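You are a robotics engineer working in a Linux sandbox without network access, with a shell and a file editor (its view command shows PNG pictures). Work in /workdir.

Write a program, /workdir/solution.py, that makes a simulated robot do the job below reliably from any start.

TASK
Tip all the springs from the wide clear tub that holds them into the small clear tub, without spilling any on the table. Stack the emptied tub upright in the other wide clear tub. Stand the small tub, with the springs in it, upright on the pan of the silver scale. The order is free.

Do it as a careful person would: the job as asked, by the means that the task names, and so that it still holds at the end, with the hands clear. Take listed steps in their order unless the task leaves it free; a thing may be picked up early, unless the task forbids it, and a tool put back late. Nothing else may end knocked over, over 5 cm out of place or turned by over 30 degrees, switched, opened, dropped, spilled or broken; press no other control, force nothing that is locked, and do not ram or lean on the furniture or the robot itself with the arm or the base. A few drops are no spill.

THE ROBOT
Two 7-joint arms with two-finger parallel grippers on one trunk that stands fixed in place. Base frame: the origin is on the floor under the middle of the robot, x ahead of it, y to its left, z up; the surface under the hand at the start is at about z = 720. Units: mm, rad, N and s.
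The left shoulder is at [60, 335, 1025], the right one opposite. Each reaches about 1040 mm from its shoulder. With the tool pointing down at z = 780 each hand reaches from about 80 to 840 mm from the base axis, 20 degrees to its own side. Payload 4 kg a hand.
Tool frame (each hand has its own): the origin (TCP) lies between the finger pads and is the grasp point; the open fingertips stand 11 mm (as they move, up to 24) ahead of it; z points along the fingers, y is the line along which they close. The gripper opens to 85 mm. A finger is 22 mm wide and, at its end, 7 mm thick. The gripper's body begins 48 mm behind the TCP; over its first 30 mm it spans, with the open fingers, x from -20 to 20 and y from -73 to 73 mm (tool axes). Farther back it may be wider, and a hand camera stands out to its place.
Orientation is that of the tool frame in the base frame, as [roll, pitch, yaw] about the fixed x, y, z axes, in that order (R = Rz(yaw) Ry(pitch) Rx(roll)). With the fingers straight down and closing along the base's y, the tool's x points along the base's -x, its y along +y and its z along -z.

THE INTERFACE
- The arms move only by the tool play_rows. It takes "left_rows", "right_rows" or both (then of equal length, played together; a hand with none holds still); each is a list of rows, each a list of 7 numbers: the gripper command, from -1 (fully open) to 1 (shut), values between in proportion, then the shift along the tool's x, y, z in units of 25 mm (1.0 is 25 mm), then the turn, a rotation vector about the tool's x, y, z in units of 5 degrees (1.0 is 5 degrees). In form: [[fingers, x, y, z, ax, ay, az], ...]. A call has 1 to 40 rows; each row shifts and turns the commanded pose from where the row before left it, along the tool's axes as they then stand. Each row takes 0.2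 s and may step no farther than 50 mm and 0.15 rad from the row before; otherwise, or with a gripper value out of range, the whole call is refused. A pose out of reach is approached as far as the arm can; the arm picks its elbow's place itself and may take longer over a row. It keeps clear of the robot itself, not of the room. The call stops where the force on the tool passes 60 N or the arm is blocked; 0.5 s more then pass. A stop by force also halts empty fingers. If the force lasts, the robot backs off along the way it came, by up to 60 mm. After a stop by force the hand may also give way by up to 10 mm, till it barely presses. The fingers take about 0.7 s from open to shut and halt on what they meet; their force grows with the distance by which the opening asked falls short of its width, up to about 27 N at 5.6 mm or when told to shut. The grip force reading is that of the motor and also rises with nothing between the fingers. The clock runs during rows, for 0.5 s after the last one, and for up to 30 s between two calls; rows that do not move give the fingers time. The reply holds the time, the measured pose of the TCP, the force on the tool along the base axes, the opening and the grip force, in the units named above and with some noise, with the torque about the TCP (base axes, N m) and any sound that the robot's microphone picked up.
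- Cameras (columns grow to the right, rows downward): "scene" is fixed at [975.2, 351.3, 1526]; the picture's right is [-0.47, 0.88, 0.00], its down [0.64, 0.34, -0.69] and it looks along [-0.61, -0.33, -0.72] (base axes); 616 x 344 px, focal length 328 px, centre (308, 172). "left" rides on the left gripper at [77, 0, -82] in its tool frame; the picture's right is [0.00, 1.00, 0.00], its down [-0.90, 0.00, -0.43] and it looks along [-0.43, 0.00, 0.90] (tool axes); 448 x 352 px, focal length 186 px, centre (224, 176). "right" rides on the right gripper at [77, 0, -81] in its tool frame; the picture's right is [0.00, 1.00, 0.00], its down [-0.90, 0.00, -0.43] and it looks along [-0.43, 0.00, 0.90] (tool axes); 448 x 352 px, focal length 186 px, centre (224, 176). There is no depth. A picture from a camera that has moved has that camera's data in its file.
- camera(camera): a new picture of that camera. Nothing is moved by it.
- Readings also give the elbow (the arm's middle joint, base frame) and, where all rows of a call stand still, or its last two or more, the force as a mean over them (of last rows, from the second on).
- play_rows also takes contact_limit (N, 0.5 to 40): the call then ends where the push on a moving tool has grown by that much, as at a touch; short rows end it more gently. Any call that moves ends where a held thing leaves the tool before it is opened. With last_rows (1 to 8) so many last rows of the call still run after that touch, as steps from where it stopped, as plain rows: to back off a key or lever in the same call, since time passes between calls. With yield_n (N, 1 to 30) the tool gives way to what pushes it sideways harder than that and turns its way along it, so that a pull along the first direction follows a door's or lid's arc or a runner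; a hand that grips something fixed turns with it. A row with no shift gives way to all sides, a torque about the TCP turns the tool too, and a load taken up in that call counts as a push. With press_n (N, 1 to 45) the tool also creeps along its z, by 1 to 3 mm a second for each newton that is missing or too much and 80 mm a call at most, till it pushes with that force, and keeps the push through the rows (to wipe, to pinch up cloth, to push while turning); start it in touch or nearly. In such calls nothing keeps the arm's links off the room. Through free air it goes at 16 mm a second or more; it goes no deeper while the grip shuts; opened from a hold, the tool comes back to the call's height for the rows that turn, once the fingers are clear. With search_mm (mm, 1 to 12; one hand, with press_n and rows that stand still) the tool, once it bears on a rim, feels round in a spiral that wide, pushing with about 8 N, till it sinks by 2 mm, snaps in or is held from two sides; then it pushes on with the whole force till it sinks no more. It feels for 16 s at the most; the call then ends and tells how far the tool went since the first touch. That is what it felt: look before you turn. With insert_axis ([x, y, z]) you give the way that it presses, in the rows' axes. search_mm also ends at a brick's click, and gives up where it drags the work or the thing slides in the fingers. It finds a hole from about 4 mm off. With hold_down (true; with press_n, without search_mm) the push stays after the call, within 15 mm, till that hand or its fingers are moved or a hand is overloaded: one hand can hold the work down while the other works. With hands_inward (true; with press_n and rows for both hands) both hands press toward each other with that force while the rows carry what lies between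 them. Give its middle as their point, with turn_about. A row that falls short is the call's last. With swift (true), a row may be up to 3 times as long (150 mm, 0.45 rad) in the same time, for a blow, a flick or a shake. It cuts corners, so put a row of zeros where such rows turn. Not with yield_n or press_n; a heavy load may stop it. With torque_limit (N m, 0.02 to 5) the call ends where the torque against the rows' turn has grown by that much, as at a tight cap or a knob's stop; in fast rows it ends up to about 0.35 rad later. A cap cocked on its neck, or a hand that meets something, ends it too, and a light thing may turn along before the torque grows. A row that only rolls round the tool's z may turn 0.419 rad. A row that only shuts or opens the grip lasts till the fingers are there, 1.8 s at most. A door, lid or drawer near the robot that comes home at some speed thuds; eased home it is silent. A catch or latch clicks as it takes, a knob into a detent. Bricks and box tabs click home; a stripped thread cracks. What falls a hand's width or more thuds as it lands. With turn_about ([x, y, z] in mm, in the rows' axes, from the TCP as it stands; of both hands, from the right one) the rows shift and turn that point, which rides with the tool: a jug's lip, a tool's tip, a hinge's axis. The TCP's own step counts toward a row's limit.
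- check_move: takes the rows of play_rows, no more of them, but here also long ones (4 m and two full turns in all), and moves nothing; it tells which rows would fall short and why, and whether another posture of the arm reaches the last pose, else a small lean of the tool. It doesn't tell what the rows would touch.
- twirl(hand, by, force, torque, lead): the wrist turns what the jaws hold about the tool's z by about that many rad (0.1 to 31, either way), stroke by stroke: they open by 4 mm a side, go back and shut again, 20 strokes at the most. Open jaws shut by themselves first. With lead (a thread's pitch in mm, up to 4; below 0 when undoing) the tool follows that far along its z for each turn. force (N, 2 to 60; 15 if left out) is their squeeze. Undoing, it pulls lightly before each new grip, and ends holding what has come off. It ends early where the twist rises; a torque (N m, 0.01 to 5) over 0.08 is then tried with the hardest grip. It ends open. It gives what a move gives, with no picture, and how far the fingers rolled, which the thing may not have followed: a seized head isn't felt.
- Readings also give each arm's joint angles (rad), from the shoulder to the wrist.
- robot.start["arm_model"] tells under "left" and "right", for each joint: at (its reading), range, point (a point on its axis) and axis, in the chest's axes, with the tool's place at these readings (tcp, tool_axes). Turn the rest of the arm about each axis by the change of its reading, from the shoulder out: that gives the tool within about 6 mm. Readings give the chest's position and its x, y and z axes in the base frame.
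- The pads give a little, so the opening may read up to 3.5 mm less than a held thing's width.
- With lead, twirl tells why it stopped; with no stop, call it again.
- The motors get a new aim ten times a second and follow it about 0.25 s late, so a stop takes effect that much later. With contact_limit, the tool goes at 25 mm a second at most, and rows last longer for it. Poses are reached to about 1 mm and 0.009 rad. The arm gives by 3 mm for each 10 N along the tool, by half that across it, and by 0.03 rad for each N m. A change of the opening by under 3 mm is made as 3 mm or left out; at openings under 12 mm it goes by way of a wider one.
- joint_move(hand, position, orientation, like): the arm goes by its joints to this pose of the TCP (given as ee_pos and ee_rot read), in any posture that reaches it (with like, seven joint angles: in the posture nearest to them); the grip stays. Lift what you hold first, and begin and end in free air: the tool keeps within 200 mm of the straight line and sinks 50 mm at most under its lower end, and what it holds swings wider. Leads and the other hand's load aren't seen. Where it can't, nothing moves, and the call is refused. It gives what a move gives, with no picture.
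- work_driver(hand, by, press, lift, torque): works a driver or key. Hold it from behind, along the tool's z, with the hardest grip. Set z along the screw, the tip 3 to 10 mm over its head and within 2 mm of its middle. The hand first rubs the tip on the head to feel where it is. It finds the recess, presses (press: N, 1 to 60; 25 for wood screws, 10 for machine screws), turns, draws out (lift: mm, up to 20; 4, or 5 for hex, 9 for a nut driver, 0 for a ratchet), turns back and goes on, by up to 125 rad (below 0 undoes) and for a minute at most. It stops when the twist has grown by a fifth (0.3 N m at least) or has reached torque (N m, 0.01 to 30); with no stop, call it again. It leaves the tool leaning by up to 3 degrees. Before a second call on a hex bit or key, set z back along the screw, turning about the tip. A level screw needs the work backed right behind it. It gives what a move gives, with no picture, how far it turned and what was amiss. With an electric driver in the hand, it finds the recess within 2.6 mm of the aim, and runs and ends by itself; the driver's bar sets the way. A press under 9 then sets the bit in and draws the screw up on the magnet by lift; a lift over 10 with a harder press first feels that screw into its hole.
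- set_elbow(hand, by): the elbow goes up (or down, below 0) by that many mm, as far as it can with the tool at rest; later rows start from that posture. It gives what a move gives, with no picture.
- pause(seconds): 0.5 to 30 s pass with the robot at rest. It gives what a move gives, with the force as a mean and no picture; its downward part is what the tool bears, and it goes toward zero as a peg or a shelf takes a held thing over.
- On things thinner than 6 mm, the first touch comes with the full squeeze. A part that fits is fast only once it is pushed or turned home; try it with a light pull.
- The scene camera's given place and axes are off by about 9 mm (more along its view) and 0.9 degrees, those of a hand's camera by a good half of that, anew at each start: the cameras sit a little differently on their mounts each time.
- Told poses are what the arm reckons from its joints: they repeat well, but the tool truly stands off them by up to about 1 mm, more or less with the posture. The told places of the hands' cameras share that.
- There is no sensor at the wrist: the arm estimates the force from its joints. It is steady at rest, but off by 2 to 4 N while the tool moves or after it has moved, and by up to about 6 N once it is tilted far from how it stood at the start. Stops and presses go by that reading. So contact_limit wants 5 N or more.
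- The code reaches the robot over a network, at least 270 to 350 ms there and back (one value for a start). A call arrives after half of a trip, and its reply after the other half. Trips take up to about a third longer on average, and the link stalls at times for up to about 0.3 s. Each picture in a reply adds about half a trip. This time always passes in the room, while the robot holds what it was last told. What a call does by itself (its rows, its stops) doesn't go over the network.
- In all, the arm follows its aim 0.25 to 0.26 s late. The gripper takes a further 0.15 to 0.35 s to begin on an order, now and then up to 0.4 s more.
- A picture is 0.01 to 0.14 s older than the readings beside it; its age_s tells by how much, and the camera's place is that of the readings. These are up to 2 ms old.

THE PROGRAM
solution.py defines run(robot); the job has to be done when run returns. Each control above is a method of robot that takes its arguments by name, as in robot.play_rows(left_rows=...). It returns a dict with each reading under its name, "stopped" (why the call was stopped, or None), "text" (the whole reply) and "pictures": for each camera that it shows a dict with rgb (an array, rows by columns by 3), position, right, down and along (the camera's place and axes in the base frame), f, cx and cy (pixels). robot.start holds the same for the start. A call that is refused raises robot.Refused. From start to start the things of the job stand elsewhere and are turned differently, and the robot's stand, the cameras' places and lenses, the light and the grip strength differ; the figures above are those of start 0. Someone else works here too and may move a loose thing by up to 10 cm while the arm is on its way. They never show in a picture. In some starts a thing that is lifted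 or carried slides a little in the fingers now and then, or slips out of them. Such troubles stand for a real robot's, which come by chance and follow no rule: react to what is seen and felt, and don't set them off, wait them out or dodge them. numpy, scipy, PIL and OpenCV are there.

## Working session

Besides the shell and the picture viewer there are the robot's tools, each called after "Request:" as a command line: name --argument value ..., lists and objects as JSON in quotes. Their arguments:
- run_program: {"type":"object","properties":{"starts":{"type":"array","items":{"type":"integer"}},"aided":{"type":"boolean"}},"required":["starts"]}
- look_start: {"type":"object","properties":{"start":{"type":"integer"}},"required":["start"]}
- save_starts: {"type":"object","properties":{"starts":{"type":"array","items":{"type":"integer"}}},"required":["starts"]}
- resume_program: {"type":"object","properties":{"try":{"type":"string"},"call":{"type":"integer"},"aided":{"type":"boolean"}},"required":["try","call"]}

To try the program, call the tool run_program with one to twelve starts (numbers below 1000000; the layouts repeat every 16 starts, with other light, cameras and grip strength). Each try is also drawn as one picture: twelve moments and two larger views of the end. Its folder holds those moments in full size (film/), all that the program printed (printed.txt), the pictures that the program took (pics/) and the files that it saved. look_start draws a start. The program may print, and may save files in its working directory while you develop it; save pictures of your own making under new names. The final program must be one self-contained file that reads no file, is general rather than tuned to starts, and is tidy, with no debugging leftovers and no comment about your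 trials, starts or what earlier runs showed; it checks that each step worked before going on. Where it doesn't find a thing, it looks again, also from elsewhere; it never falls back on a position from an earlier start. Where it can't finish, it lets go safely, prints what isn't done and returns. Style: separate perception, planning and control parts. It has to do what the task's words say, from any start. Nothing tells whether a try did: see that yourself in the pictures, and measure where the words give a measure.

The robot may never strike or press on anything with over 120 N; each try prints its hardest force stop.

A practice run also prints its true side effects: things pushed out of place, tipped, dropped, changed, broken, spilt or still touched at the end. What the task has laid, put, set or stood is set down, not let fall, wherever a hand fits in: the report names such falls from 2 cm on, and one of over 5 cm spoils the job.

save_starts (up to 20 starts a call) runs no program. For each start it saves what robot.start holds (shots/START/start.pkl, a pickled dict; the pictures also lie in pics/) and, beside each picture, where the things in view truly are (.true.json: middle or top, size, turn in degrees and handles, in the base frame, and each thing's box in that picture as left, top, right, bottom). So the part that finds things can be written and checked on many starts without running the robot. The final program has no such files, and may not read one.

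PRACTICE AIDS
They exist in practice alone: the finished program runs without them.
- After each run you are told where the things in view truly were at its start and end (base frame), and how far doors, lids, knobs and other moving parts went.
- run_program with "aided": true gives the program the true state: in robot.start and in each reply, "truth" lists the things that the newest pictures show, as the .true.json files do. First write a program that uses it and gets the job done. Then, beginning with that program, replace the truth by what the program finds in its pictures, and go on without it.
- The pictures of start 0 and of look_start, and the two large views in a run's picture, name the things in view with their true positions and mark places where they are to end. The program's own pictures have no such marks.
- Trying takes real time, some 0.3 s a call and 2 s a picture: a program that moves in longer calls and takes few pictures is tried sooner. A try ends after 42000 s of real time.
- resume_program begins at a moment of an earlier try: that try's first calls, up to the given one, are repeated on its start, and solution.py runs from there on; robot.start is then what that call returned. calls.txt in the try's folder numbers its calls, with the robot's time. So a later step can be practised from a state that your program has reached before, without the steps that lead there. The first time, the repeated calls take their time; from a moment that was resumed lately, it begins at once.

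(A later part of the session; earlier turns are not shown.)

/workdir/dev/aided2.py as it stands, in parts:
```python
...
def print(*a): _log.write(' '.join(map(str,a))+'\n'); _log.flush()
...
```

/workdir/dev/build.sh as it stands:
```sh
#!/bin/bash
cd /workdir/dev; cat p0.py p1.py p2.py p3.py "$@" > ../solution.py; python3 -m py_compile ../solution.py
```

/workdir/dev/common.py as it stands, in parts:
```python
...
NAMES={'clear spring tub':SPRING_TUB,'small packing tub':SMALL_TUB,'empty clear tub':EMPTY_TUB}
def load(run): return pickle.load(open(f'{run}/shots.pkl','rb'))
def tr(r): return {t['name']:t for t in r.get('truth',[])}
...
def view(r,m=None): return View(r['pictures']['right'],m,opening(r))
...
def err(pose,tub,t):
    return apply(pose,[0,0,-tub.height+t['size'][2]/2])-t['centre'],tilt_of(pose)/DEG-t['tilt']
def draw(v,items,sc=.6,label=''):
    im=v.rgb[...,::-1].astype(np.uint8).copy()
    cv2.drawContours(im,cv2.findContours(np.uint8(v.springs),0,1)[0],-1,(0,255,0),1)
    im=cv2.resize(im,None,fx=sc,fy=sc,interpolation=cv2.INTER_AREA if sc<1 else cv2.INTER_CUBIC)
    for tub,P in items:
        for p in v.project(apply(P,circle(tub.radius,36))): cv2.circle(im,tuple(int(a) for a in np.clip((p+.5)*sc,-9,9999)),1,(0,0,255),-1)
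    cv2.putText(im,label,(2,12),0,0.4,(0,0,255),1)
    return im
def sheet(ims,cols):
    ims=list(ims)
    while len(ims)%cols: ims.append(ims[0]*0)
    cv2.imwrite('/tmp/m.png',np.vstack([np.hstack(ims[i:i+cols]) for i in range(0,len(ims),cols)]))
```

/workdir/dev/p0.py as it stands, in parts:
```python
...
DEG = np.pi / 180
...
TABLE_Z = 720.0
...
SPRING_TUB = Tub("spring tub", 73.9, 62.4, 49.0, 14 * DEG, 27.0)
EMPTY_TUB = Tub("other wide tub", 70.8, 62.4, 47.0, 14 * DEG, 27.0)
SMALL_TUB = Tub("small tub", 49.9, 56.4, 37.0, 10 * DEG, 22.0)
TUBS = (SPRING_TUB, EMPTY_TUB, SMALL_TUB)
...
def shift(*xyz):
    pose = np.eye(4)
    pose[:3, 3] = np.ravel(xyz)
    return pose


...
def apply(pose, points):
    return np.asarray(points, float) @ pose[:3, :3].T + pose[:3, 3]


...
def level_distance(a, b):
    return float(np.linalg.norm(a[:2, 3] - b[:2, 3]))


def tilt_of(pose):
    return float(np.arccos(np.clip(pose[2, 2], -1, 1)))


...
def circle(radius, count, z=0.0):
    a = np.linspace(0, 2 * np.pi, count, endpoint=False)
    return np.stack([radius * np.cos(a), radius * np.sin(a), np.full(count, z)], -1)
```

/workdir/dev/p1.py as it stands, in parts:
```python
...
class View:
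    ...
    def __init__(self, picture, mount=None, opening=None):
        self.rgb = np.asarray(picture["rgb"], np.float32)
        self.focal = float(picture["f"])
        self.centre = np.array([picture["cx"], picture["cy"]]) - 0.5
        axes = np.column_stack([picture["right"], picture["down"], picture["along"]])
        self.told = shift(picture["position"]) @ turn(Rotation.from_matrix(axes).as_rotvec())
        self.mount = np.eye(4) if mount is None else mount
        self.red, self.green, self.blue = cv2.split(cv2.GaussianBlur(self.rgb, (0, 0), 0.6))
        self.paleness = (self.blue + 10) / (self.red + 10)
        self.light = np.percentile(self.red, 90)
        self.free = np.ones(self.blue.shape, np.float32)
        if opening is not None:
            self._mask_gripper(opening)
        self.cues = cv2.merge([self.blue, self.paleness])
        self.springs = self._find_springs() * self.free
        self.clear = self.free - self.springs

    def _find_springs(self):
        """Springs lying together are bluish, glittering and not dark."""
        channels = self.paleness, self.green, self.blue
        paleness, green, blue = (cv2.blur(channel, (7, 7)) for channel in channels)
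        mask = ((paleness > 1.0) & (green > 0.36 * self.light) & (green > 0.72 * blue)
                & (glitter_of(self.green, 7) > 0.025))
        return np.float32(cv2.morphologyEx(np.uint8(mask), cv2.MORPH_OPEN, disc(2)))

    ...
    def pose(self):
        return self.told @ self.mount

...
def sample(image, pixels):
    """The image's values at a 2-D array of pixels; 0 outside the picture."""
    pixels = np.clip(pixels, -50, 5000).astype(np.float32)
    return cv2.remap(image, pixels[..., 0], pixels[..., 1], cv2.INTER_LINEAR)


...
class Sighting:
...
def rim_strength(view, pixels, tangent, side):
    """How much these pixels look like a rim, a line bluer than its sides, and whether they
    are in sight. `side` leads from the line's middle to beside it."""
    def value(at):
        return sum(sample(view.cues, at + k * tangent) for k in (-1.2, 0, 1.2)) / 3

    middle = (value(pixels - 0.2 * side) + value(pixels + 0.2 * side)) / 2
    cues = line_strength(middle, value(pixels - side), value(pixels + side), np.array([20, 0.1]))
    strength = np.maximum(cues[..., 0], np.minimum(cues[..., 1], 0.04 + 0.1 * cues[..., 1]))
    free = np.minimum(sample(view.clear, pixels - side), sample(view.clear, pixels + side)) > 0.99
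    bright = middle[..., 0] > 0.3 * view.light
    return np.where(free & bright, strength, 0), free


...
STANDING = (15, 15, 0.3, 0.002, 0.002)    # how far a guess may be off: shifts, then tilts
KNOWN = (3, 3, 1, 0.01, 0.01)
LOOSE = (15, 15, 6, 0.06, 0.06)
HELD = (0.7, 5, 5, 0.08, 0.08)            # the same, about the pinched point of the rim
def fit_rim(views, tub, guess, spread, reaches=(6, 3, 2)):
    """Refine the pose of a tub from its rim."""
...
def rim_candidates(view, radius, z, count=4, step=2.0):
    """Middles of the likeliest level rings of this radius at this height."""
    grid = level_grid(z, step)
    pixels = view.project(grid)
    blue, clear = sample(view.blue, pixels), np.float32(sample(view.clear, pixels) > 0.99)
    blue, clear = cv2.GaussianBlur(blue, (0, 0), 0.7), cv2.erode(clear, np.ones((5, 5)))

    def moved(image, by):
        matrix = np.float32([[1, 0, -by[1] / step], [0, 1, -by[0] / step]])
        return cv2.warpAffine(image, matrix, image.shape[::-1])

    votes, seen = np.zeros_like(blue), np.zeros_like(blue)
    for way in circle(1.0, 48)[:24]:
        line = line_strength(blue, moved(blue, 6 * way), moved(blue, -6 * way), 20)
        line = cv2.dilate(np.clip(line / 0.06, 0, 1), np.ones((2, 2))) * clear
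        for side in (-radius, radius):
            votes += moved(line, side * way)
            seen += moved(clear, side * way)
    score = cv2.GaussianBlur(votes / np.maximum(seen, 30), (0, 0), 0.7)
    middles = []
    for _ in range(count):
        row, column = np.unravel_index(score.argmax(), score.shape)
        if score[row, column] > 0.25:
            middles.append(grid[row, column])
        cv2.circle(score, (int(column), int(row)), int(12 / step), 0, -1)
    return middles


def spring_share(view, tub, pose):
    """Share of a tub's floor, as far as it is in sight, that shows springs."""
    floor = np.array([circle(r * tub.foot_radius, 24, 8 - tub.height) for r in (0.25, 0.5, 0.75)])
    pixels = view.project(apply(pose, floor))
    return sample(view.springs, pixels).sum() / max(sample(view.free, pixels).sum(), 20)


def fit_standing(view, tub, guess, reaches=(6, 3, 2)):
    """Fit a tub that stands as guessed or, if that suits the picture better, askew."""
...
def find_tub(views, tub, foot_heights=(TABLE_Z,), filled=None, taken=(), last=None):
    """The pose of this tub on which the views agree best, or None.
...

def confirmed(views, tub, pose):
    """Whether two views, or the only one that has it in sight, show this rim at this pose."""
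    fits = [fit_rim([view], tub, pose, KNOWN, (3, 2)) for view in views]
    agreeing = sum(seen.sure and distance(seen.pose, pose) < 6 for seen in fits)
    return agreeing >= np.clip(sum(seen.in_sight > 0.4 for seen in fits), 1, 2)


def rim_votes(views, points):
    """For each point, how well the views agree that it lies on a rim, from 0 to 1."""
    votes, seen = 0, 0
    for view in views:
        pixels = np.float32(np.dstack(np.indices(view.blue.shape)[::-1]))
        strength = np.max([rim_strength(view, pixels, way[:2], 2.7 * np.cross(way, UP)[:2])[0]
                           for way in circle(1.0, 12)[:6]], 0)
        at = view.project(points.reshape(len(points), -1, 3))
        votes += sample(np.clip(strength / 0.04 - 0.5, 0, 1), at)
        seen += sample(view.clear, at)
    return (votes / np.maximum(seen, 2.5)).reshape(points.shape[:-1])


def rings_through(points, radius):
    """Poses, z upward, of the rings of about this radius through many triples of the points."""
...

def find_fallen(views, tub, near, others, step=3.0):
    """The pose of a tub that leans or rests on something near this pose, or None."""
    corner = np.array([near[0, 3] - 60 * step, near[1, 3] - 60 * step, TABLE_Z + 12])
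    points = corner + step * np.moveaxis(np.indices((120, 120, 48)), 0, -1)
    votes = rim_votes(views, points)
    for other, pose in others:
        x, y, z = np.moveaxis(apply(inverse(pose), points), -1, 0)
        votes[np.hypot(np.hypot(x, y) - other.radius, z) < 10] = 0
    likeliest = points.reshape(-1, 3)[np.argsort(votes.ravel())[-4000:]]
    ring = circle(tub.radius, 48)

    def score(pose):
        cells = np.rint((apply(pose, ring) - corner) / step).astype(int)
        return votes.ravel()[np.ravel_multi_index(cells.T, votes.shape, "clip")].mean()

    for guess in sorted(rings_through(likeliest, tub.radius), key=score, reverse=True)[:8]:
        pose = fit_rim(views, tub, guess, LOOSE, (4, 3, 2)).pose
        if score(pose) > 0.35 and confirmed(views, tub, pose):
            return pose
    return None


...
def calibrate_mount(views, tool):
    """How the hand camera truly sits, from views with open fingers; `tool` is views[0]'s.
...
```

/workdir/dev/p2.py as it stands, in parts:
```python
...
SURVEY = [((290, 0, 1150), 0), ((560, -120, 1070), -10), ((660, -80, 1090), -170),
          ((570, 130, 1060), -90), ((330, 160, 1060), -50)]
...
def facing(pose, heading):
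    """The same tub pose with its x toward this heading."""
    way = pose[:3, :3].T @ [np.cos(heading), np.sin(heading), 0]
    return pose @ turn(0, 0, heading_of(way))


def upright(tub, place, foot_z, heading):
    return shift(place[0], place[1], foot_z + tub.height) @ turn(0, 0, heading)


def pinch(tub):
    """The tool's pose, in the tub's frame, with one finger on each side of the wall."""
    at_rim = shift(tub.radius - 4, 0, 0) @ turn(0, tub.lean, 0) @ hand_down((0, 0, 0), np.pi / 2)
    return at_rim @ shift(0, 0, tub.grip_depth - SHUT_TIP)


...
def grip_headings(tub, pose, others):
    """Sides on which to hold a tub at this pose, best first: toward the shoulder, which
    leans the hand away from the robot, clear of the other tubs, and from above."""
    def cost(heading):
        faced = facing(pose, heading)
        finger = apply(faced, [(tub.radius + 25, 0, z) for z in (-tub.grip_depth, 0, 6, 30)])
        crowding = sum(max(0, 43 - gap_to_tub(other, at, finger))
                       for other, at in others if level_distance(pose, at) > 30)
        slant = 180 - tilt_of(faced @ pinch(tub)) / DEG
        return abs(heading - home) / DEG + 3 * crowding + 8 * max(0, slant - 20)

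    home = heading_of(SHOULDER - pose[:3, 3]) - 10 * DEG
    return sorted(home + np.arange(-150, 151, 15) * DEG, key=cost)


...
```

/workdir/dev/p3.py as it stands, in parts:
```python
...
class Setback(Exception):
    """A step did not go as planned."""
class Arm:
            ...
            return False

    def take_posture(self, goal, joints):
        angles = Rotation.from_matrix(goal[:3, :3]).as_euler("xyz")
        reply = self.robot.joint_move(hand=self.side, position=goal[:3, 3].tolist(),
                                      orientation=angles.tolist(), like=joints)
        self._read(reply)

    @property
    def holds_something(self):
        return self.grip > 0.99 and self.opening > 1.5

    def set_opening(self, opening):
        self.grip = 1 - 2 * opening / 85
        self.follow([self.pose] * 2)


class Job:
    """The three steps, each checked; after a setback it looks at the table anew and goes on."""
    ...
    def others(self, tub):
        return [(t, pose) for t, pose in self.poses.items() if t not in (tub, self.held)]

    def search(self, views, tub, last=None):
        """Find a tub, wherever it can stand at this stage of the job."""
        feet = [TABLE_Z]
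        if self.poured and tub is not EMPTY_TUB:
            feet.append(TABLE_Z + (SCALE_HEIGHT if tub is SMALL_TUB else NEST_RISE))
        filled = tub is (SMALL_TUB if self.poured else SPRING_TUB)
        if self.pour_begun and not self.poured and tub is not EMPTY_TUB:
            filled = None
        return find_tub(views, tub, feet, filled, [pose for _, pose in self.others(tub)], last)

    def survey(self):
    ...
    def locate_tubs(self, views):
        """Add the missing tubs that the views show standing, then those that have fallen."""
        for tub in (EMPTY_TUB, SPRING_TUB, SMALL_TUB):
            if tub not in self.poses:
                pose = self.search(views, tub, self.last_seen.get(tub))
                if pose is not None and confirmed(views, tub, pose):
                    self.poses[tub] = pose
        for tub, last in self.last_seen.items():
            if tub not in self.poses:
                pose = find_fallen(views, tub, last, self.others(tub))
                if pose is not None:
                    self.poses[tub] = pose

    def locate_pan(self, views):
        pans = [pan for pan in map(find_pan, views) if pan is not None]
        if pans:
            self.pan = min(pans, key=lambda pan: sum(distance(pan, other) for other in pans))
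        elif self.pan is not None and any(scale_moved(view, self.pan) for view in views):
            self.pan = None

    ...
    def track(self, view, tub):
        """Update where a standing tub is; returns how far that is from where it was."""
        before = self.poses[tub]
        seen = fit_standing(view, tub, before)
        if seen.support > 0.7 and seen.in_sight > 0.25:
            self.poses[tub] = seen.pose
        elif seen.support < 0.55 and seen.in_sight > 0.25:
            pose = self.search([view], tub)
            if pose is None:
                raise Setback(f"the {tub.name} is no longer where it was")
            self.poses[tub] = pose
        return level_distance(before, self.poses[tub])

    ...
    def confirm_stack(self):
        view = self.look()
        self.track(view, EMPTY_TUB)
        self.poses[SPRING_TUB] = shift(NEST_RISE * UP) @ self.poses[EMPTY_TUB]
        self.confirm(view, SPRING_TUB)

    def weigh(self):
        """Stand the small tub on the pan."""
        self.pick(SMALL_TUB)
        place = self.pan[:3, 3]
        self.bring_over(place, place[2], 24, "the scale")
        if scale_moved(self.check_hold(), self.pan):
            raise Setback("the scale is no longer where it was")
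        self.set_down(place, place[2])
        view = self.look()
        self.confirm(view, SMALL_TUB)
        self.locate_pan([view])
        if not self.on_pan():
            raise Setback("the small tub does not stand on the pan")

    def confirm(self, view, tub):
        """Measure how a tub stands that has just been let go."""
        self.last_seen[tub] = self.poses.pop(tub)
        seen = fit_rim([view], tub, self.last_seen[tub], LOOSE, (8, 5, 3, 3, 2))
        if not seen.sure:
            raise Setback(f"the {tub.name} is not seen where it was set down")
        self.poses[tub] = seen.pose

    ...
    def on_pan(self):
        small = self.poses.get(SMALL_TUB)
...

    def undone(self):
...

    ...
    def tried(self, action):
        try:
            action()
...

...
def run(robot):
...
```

```bash
cd /workdir/dev && python3 - <<'E'
s=open('p1.py').read()
s=s.replace('''        self.clear = self.free - self.springs

''','''        self.clear = self.free - self.springs
        self.legible = self.clear * (1 - self._find_glare())    # where a rim would show

    def _find_glare(self):
        """Patches that a reflection has bleached."""
        blue = cv2.blur(self.blue, (7, 7))
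        return blue > max(195, 0.88 * blue.max())

''')
s=s.replace('''    free = np.minimum(sample(view.clear, pixels - side), sample(view.clear, pixels + side)) > 0.99
''','''    free = sample(view.legible, pixels - side) * sample(view.legible, pixels + side) > 0.99
''')
s=s.replace("np.float32(sample(view.clear, pixels) > 0.99)","np.float32(sample(view.legible, pixels) > 0.99)")
s=s.replace("seen += sample(view.clear, at)","seen += sample(view.legible, at)")
open('p1.py','w').write(s)
E
cat > t18.py <<'E'
from common import *
S=pickle.load(open('/tmp/onpan.pkl','rb'))
res=[]; rng=np.random.default_rng(0)
for r in S:
    if r['label']!='weigh': continue
    v=view(r,r['mount']); t=tr(r)['small packing tub']; P=shift(*t['centre'][:2],738+56.4)
    G=r['poses'].get('small tub',P)
    s=fit_rim([v],SMALL_TUB,G,STANDING,(8,5,3,3,2)); s2=fit_standing(v,SMALL_TUB,G)
    res.append((s.support,s.in_sight,level_distance(s.pose,P),spring_share(v,SMALL_TUB,s.pose),s2.support,level_distance(s2.pose,P),tilt_of(s2.pose)/DEG,level_distance(G,P)))
    if s.support<.8 or s2.support<.8: print(r['run'],r['k'],np.array(res[-1]))
res=np.array(res)
for i,n in enumerate('support sight err share support2 err2 tilt2 guess'.split()): print(n,np.sort(res[:,i])[:10],np.sort(res[:,i])[-5:])
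E
python3 t18.py
```

```text
008_start22 35 [ 0.7   0.44 10.75  1.    0.16 14.77  0.01 14.21]
013_start24 37 [0.73 0.74 2.07 1.   0.72 2.07 0.02 3.48]
support [0.7  0.73 0.91 0.92 0.92 0.92 0.92 0.93 0.94 0.94] [1. 1. 1. 1. 1.]
sight [0.38 0.38 0.42 0.42 0.42 0.42 0.43 0.44 0.44 0.44] [0.56 0.56 0.57 0.57 0.74]
err [0.06 0.13 0.14 0.16 0.17 0.22 0.23 0.23 0.26 0.29] [ 2.68  2.81  2.96  3.8  10.75]
share [0.91 0.91 0.93 0.97 0.97 0.99 0.99 0.99 0.99 0.99] [1. 1. 1. 1. 1.]
support2 [0.16 0.72 0.91 0.92 0.92 0.92 0.92 0.93 0.93 0.94] [1. 1. 1. 1. 1.]
err2 [0.05 0.13 0.16 0.18 0.19 0.22 0.22 0.23 0.25 0.3 ] [ 2.67  2.82  2.98  3.75 14.77]
tilt2 [0. 0. 0. 0. 0. 0. 0. 0. 0. 0.] [0.02 0.02 0.02 0.03 0.03]
guess [0.   0.25 0.25 0.35 0.5  0.5  0.5  0.56 0.56 0.71] [ 5.26  5.53  5.59  5.84 14.21]
```

```bash
cd /workdir/dev && cat > t19.py <<'E'
from common import *
S=pickle.load(open('/tmp/onpan.pkl','rb'))
ims=[]
for r in S:
    if (r['run'],r['k']) in (('008_start22',35),('013_start24',37),('035_start2010',48),('035_start101',48)):
        v=view(r,r['mount']); t=tr(r)['small packing tub']; P=shift(*t['centre'][:2],738+56.4)
        im=draw(v,[(SMALL_TUB,P)],1.0,r['run']); ims.append(im); ims.append(cv2.cvtColor(np.uint8(v.legible*255),cv2.COLOR_GRAY2BGR)); print(r['run'],v.light,cv2.blur(v.blue,(7,7)).max(),v.legible.dtype)
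sheet(ims,4)
E
python3 t19.py
```

```text
008_start22 222.2344 254.82643 float64
013_start24 174.30032 194.1928 float64
035_start101 247.29443 254.82944 float64
035_start2010 253.56403 254.91125 float64
```

View /tmp/m.png

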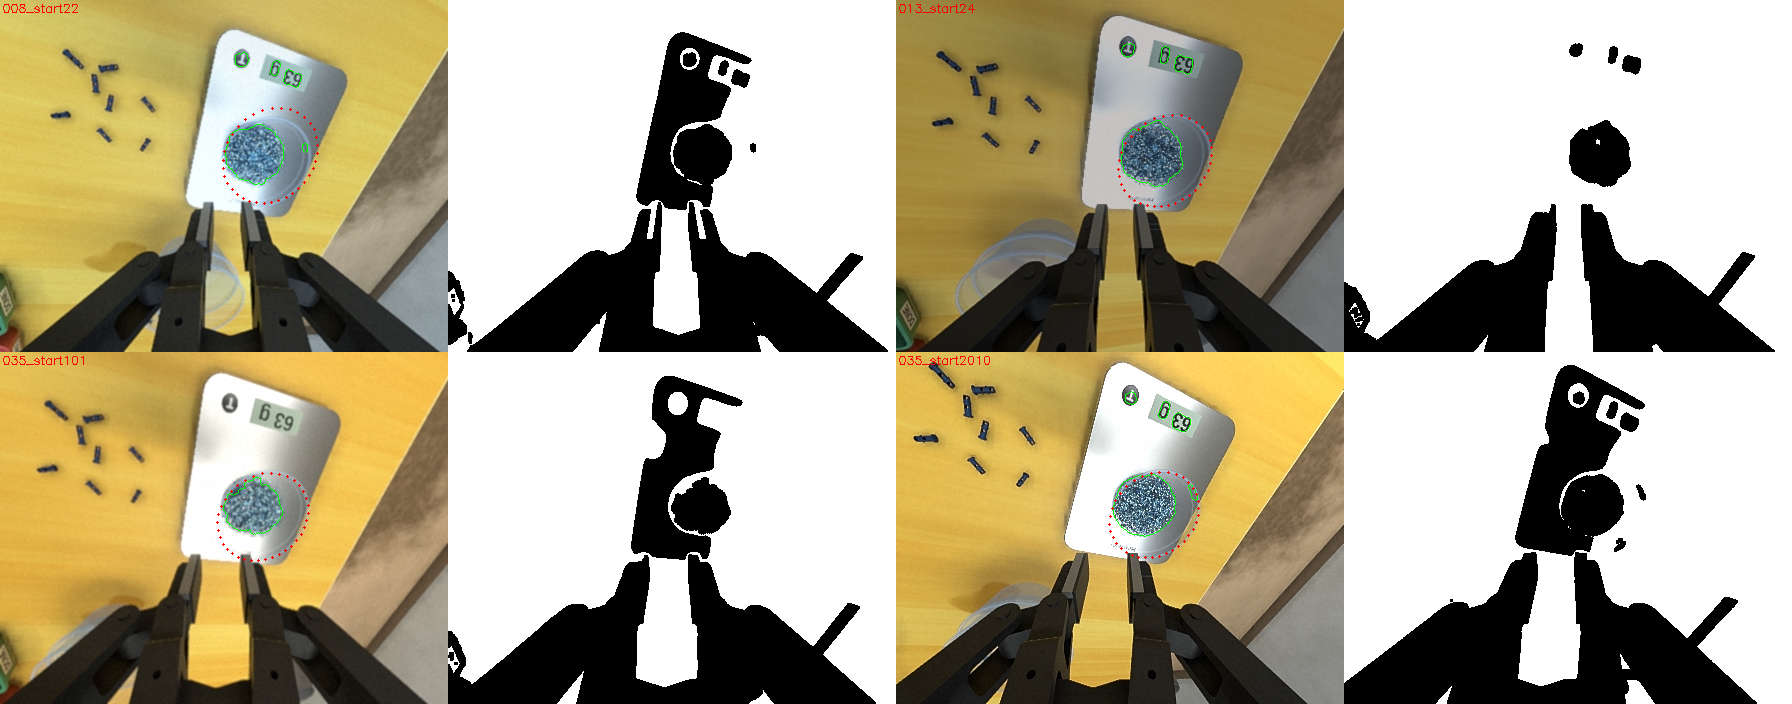

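```bash
cd /workdir/dev && sed -i 's/return blue > max(195, 0.88 \* blue.max())/return np.float32(blue > max(165, 0.8 * self.light, 0.88 * blue.max()))/' p1.py && nproc && cat > t20.py <<'E'
from common import *
from multiprocessing import Pool
cv2.setNumThreads(1)
S=load('../runs/008_start22'); vs=[view(r) for r in S[:5]]; m=calibrate_mount(vs,vs[0].told@S[0]['c2t']); print('old mount',S[35]['mount'][:3,3],'new',m[:3,3])
t=tr(S[35])['small packing tub']; s=fit_standing(view(S[35],m),SMALL_TUB,shift(*t['centre'][:2],794.4)); print(s.support,s.pose[:3,3],t['centre'])
BY={t.name:t for t in TUBS}
def one(run):
    out=[]
    try: S=load(run)
    except Exception: return out
    for k,r in enumerate(S):
        if r.get('mount') is None or not r.get('held'): continue
        v=view(r,r['mount']); tub=BY[r['held']]; G=v.told@r['c2t']@r['hold']
        a=fit_rim([v],tub,G,HELD); v.legible=v.clear; b=fit_rim([v],tub,G,HELD)
        out.append((run[8:],k,r['label'],a.support,a.in_sight,b.support,b.in_sight))
    return out
with Pool(6) as p: R=sum(p.map(one,sorted(glob.glob('../runs/01[3-9]*')+glob.glob('../runs/03[2-5]*'))),[])
print(len(R)); A=np.array([x[3:] for x in R])
print('usable new/old',((A[:,0]>.7)&(A[:,1]>.25)).mean(),((A[:,2]>.7)&(A[:,3]>.25)).mean())
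for x in sorted(R,key=lambda x:x[4]-x[6])[:12]: print(x[:3],np.array(x[3:]))
E
python3 t20.py
```

```text
2
old mount [-8.01  6.58 11.15] new [-2.14 -1.04 -0.18]
0.9811320754716981 [777.11   8.31 794.33] [778.0, 8.0, 766.0]
2204
usable new/old 0.9668784029038112 0.9632486388384754
('019_start136', 25, 'pour.check_hold') [0.9  0.43 0.79 0.55]
('015_start105', 26, 'pour.check_hold') [0.86 0.54 0.69 0.65]
('018_start133', 50, 'pour.check_hold') [0.86 0.49 0.92 0.6 ]
('013_start24', 26, 'pour.check_hold') [0.88 0.54 0.82 0.64]
('013_start32', 22, 'pour.check_hold') [0.93 0.48 0.86 0.58]
('015_start105', 25, 'pour.check_hold') [0.78 0.46 0.76 0.56]
('017_start120', 25, 'pour.check_hold') [0.85 0.45 0.86 0.55]
('015_start104', 24, 'pour.check_hold') [0.87 0.44 0.8  0.54]
('015_start104', 26, 'pour.check_hold') [0.73 0.43 0.77 0.53]
('013_start32', 24, 'pour.check_hold') [0.76 0.46 0.71 0.55]
('013_start32', 21, 'pour.check_hold') [0.96 0.38 0.93 0.47]
('019_start136', 28, 'pour.check_hold') [0.89 0.54 0.68 0.63]
```

```bash
cd /workdir/dev && python3 - <<'E'
def rep(s,a,b):
    assert s.count(a)==1,(s.count(a),a); return s.replace(a,b)
s=open('p1.py').read()
s=rep(s,'''    @property
    def sure(self):
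        return self.support > 0.7 and self.in_sight > 0.4
''','''    @property
    def usable(self):
        """Enough to measure a tub that is expected here."""
        return self.support > 0.7 and self.in_sight > 0.25

    @property
    def sure(self):
        """Enough to believe in a tub that was not expected."""
        return self.support > 0.7 and self.in_sight > 0.4
''')
s=rep(s,'''def confirmed(views, tub, pose):
    """Whether two views, or the only one that has it in sight, show this rim at this pose."""
''','''def confirmed(views, tub, pose, fewest=1):
    """Whether two views show this rim at this pose; `fewest` do if no more have it in sight."""
''')
s=rep(s,"for seen in fits), 1, 2)","for seen in fits), fewest, 2)")
s=rep(s,'''def find_fallen(views, tub, near, others, step=3.0):
''','''def can_rest(tub, pose):
    """Whether a tub can come to rest like this, open side up, on the table or on something."""
    lowest = apply(pose, circle(tub.foot_radius, 24, -tub.height))[:, 2].min()
    return tilt_of(pose) < 60 * DEG and -8 < lowest - TABLE_Z < 70


def find_fallen(views, tub, near, filled, others, step=3.0):
''')
s=rep(s,'''    for guess in sorted(rings_through(likeliest, tub.radius), key=score, reverse=True)[:8]:
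        pose = fit_rim(views, tub, guess, LOOSE, (4, 3, 2)).pose
        if score(pose) > 0.35 and confirmed(views, tub, pose):
            return pose
''','''    guesses = [pose for pose in rings_through(likeliest, tub.radius) if can_rest(tub, pose)]
    for guess in sorted(guesses, key=score, reverse=True)[:8]:
        pose = fit_rim(views, tub, guess, LOOSE, (4, 3, 2)).pose
        if (score(pose) > 0.35 and can_rest(tub, pose) and confirmed(views, tub, pose, fewest=2)
                and not (filled and all(spring_share(view, tub, pose) < 0.3 for view in views))):
            return pose
''')
open('p1.py','w').write(s)

s=open('p2.py').read()
s=rep(s,'''    def cost(heading):
        faced = facing(pose, heading)
        finger = apply(faced, [(tub.radius + 25, 0, z) for z in (-tub.grip_depth, 0, 6, 30)])
''','''    def slant(heading):
        return 180 - tilt_of(facing(pose, heading) @ pinch(tub)) / DEG

    def cost(heading):
        finger = apply(facing(pose, heading),
                       [(tub.radius + 25, 0, z) for z in (-tub.grip_depth, 0, 6, 30)])
''')
s=rep(s,'''        slant = 180 - tilt_of(faced @ pinch(tub)) / DEG
        return abs(heading - home) / DEG + 3 * crowding + 8 * max(0, slant - 20)
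''','''        return abs(heading - home) / DEG + 3 * crowding + 8 * max(0, slant(heading) - 20)
''')
s=rep(s,"    return sorted(home + np.arange(-150, 151, 15) * DEG, key=cost)","    return sorted((h for h in home + np.arange(-150, 151, 15) * DEG if slant(h) < 50), key=cost)")
open('p2.py','w').write(s)

s=open('p3.py').read()
s=rep(s,'''    def search(self, views, tub, last=None):
''','''    def filled(self, tub):
        """Whether a tub holds the springs at this stage of the job; None where that is open."""
        if self.pour_begun and not self.poured and tub is not EMPTY_TUB:
            return None
        return tub is (SMALL_TUB if self.poured else SPRING_TUB)

    def search(self, views, tub, last=None):
''')
s=rep(s,'''        filled = tub is (SMALL_TUB if self.poured else SPRING_TUB)
        if self.pour_begun and not self.poured and tub is not EMPTY_TUB:
            filled = None
        return find_tub(views, tub, feet, filled, [pose for _, pose in self.others(tub)], last)
''','''        taken = [pose for _, pose in self.others(tub)]
        return find_tub(views, tub, feet, self.filled(tub), taken, last)
''')
s=rep(s,"find_fallen(views, tub, last, self.others(tub))","find_fallen(views, tub, last, self.filled(tub), self.others(tub))")
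s=s.replace("if seen.support > 0.7 and seen.in_sight > 0.25:","if seen.usable:")
s=rep(s,"self.confirm(view, SPRING_TUB)","self.confirm(view, SPRING_TUB, LOOSE)")
s=rep(s,'''        self.confirm(view, SMALL_TUB)
        self.locate_pan([view])
        if not self.on_pan():
            raise Setback("the small tub does not stand on the pan")

    def confirm(self, view, tub):''','''        self.confirm(view, SMALL_TUB, STANDING)
        self.locate_pan([view])
        if not self.on_pan() or spring_share(view, SMALL_TUB, self.poses[SMALL_TUB]) < 0.4:
            raise Setback("the small tub does not stand on the pan with the springs in it")

    def confirm(self, view, tub, spread):''')
s=rep(s,'''self.last_seen[tub], LOOSE, (8, 5, 3, 3, 2))
        if not seen.sure:''','''self.last_seen[tub], spread, (8, 5, 3, 3, 2))
        if not seen.usable:''')
open('p3.py','w').write(s)
E
cat > t21.py <<'E'
# replay every recorded later survey with the current code
from common import *
from multiprocessing import Pool
cv2.setNumThreads(1)
BY={t.name:t for t in TUBS}; TN={v:k for k,v in NAMES.items()}
def one(run):
    out=[]
    try: S=load(run)
    except Exception: return out
    k=5
    while k<len(S)-4:
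        r=S[k]
        if r.get('mount') is None or not all(s['label']=='survey' for s in S[k:k+5]) or np.linalg.norm(np.array(r['pictures']['right']['position'])-SURVEY[0][0])>15: k+=1; continue
        vs=[view(s,s['mount']) for s in S[k:k+5]]; T={}
        for s in S[k:k+5]: T.update(tr(s))
        j=Job.__new__(Job); j.held=None; j.poses={}; j.last_seen={}
        for s in S[:k+1]:
            j.last_seen.update({BY[n]:p for n,p in s['poses'].items()})
            if s['held'] and s['held'] not in r['poses']: j.last_seen[BY[s['held']]]=view(s).told@s['c2t']@s['hold']
        tl=[tr(s).get('clear spring tub',{'tilt':0})['tilt'] for s in S[:k]]
        j.poured=max(tl)>130; j.pour_begun=max(tl)>25
        j.locate_tubs(vs); line=[]
        for tub in TUBS:
            t=T.get(TN[tub])
            if tub not in j.poses: line.append(f'{tub.name} MISSING {t and (t["centre"],t["tilt"])}')
            elif t:
                e,a=err(j.poses[tub],tub,t); e=apply(j.poses[tub],[0,0,-tub.height/2])-t['centre']
                if np.linalg.norm(e)>6 or abs(a)>6 or t['tilt']>12: line.append(f'{tub.name} err {e} {a:.0f} tilt {t["tilt"]}')
        out.append((run[8:],k,line)); k+=5
    return out
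with Pool(2) as p: R=sum(p.map(one,sys.argv[1:]),[])
print(len(R),'surveys')
for x in R:
    if x[2]: print(*x)
E
time python3 t21.py ../runs/01[3-9]* ../runs/03[2-5]*; python3 t18.py
```

```text
75 surveys
016_start112 37 ['spring tub MISSING ([531.0, -129.0, 813.0], 0)']
016_start112 43 ['spring tub err [-0.62  0.61  0.54] -0 tilt 34']
016_start112 49 ['spring tub err [-1.08  0.68  0.51] -0 tilt 34']
016_start112 55 ['spring tub err [-0.76  1.14  0.78] -0 tilt 34']
016_start113 37 ['spring tub MISSING ([582.0, -109.0, 813.0], 0)']
016_start113 43 ['spring tub err [-0.4  -0.36 -0.27] -0 tilt 37']
016_start113 52 ['spring tub err [-0.66 -0.43 -0.42] -0 tilt 37']
016_start113 58 ['spring tub err [-0.39 -0.77 -0.54] -0 tilt 37']
016_start115 37 ['spring tub err [-0.17 -0.5  -0.4 ] -0 tilt 41']
016_start115 43 ['spring tub err [-0.23 -0.64 -0.5 ] -0 tilt 41']
016_start115 49 ['spring tub err [-0.16 -0.51 -0.61] -0 tilt 41']
016_start115 55 ['spring tub err [-0.28 -0.53 -0.27] -0 tilt 41']
016_start116 37 ['spring tub MISSING ([607.0, -103.0, 813.0], 0)']
016_start117 37 ['spring tub MISSING ([493.0, -126.0, 778.0], 49)']
016_start117 43 ['spring tub MISSING ([493.0, -126.0, 778.0], 49)']
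016_start117 49 ['spring tub err [ 0.07 -1.4   1.17] 0 tilt 49']
016_start117 55 ['spring tub err [ 0.1  -1.33  1.33] 0 tilt 49']
016_start118 37 ['other wide tub err [-1.22  2.02  5.75] 2 tilt 0']
017_start120 27 ['spring tub err [-0.11 -1.42  0.29] 0 tilt 42']
017_start121 27 ['spring tub err [ 1.09 -0.84  1.99] 1 tilt 50']
017_start122 27 ['spring tub err [-0.39 -0.41 -0.44] -0 tilt 34']
017_start123 45 ['spring tub err [ 5.61 -4.92  0.27] -1 tilt 1']
017_start124 45 ['small tub err [ 1.08  0.07 -0.45] -11 tilt 17']
017_start125 27 ['spring tub err [ 1.02 -1.09  2.28] 0 tilt 44']
017_start126 27 ['spring tub err [0.87 0.59 0.62] 0 tilt 53']
017_start126 45 ['small tub err [-2.51  1.66 -4.35] -15 tilt 21']
017_start127 27 ['spring tub err [ 0.42 -1.25  0.74] 0 tilt 43']
035_start2010 54 ['small tub err [12.28  0.05 -8.89] 2 tilt 0']
035_start2010 64 ['small tub err [ 13.23   0.09 -10.29] 3 tilt 0']
035_start2010 69 ['small tub err [10.33  0.14 -7.78] 2 tilt 0']
008_start22 35 [ 0.7   0.44 10.75  1.    0.16 14.77  0.01 14.21]
support [0.7  0.91 0.92 0.92 0.92 0.92 0.93 0.94 0.94 0.94] [1. 1. 1. 1. 1.]
sight [0.38 0.38 0.42 0.42 0.42 0.42 0.43 0.44 0.44 0.44] [0.55 0.56 0.56 0.57 0.57]
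err [0.06 0.13 0.14 0.16 0.17 0.22 0.23 0.23 0.26 0.29] [ 2.68  2.81  2.96  3.8  10.75]
share [0.91 0.91 0.93 0.97 0.97 0.99 0.99 0.99 0.99 0.99] [1. 1. 1. 1. 1.]
support2 [0.16 0.91 0.92 0.92 0.92 0.92 0.93 0.93 0.94 0.94] [1. 1. 1. 1. 1.]
err2 [0.05 0.13 0.16 0.18 0.19 0.22 0.22 0.23 0.25 0.3 ] [ 2.67  2.82  2.98  3.75 14.77]
tilt2 [0. 0. 0. 0. 0. 0. 0. 0. 0. 0.] [0.02 0.02 0.02 0.03 0.03]
guess [0.   0.25 0.25 0.35 0.5  0.5  0.5  0.56 0.56 0.71] [ 5.26  5.53  5.59  5.84 14.21]
real	3m56.126s
user	6m19.246s
sys	0m1.790s
```

```bash
cd /workdir/dev && cat > t22.py <<'E'
from common import *
S=load('../runs/035_start2010')
for k in (49,54,59,64,69):
    vs=[view(s,s['mount']) for s in S[k:k+5]]; P=shift(690,2,794.4)
    p=find_tub(vs,SMALL_TUB,[720,738],True,[],P)
    print(k,None if p is None else (p[:3,3],tilt_of(p)/DEG,confirmed(vs,SMALL_TUB,p)),'true confirmed',confirmed(vs,SMALL_TUB,P),[(round(float(s.support),2),round(s.in_sight,2)) for s in (fit_rim([v],SMALL_TUB,P,KNOWN,(3,2)) for v in vs)])
    for v in vs: print('   ',[ (m[:2].tolist(), round(float((s:=fit_standing(v,SMALL_TUB,shift(m),(4,3,2))).support),2),np.round(s.pose[:3,3]).tolist()) for m in rim_candidates(v,SMALL_TUB.radius,794.4) if np.hypot(m[0]-690,m[1]-2)<30])
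for run in ('016_start112','016_start113','016_start116'):
    S=load('../runs/'+run); k=37
    vs=[view(s,s['mount']) for s in S[k:k+5]]; t=tr(S[k+1]); P=shift(*t['clear spring tub']['centre'][:2],844.3); E=shift(*t['empty clear tub']['centre'][:2],782.4)
    print(run,{n:p[:3,3] for n,p in S[k]['poses'].items()},confirmed(vs,SPRING_TUB,P,2),can_rest(SPRING_TUB,P))
    p=find_fallen(vs,SPRING_TUB,E,False,[(EMPTY_TUB,E)]); print(None if p is None else p[:3,3])
E
python3 t22.py
```

```text
49 (array([691.24,   1.94, 794.36]), 0.0037684173172156782, np.True_) true confirmed True [(0.95, 0.67), (0.98, 0.4), (0.0, 0.0), (0.92, 0.21), (0.89, 0.15)]
    [([692.0, 2.0], 0.95, [691.0, 2.0, 794.0])]
    [([692.0, 4.0], 0.96, [691.0, 3.0, 794.0])]
    []
    []
    []
54 (array([691.53,   2.14, 794.37]), 0.003344497825919689, np.True_) true confirmed True [(0.95, 0.66), (1.0, 0.39), (0.0, 0.0), (0.73, 0.28), (0.95, 0.16)]
    [([692.0, 4.0], 0.95, [692.0, 2.0, 794.0])]
    [([692.0, 4.0], 1.0, [691.0, 4.0, 794.0])]
    []
    []
    []
59 (array([691.01,   2.12, 794.36]), 0.0027225261960753, np.True_) true confirmed True [(0.93, 0.69), (1.0, 0.38), (0.0, 0.0), (0.96, 0.19), (1.0, 0.16)]
    [([692.0, 4.0], 0.93, [691.0, 2.0, 794.0])]
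    [([692.0, 4.0], 1.0, [691.0, 3.0, 794.0])]
    []
    []
    []
64 (array([691.18,   2.08, 794.36]), 0.003915009846676882, np.True_) true confirmed True [(0.95, 0.69), (1.0, 0.39), (0.0, 0.0), (0.95, 0.17), (1.0, 0.17)]
    [([692.0, 4.0], 0.95, [691.0, 2.0, 794.0])]
    [([692.0, 4.0], 1.0, [691.0, 3.0, 794.0])]
    []
    []
    []
69 (array([690.99,   2.22, 794.37]), 0.0020256515213890494, np.True_) true confirmed True [(0.94, 0.68), (1.0, 0.4), (0.0, 0.0), (0.82, 0.28), (0.95, 0.16)]
    [([692.0, 4.0], 0.93, [691.0, 2.0, 794.0])]
    [([692.0, 4.0], 1.0, [691.0, 3.0, 794.0])]
    []
    []
    []
016_start112 {'other wide tub': array([ 580.12, -167.41,  782.66]), 'spring tub': array([351.58,  72.71, 782.96]), 'small tub': array([381.27, -89.86, 775.03])} True True
[ 531.18 -128.29  845.11]
016_start113 {'other wide tub': array([ 636.1 , -140.76,  782.65]), 'spring tub': array([384.74, 107.36, 782.56]), 'small tub': array([430.99, -88.89, 774.24])} True True
[ 581.76 -109.79  845.25]
016_start116 {'other wide tub': array([ 663.99, -132.44,  782.49]), 'spring tub': array([330.46, 205.87, 782.84]), 'small tub': array([432.  , -89.91, 776.04])} True True
[ 606.74 -103.54  845.4 ]
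```

```bash
cd /workdir/dev && cat e10.py && cat > e12.py <<'E'

_e10 = experiment
def experiment(j):
    _e10(j)
    j.poses[SMALL_TUB] = upright(SMALL_TUB, j.pan[:3, 3], j.pan[2, 3], 0)
    j.tried(j.survey)
    print('resurvey', j.undone(), {t.name[:3]: np.round(p[:3, 3]).tolist() for t, p in j.poses.items()})
E
./build.sh rec.py e10.py e12.py
```

```text
def experiment(job):
    _w = job.weigh; was = []
    def weigh2(): was.append(job.poses[SMALL_TUB][:3, 3].copy()); _w()
    job.weigh = weigh2
    job.do()
    if not was: return
    was = was[0]
    job.arm.travel(survey_pose((was[0] - 70, was[1], 930), 0))
    job.arm.set_opening(85)
    job.poses[SMALL_TUB] = shift(was)
    job.look()
```

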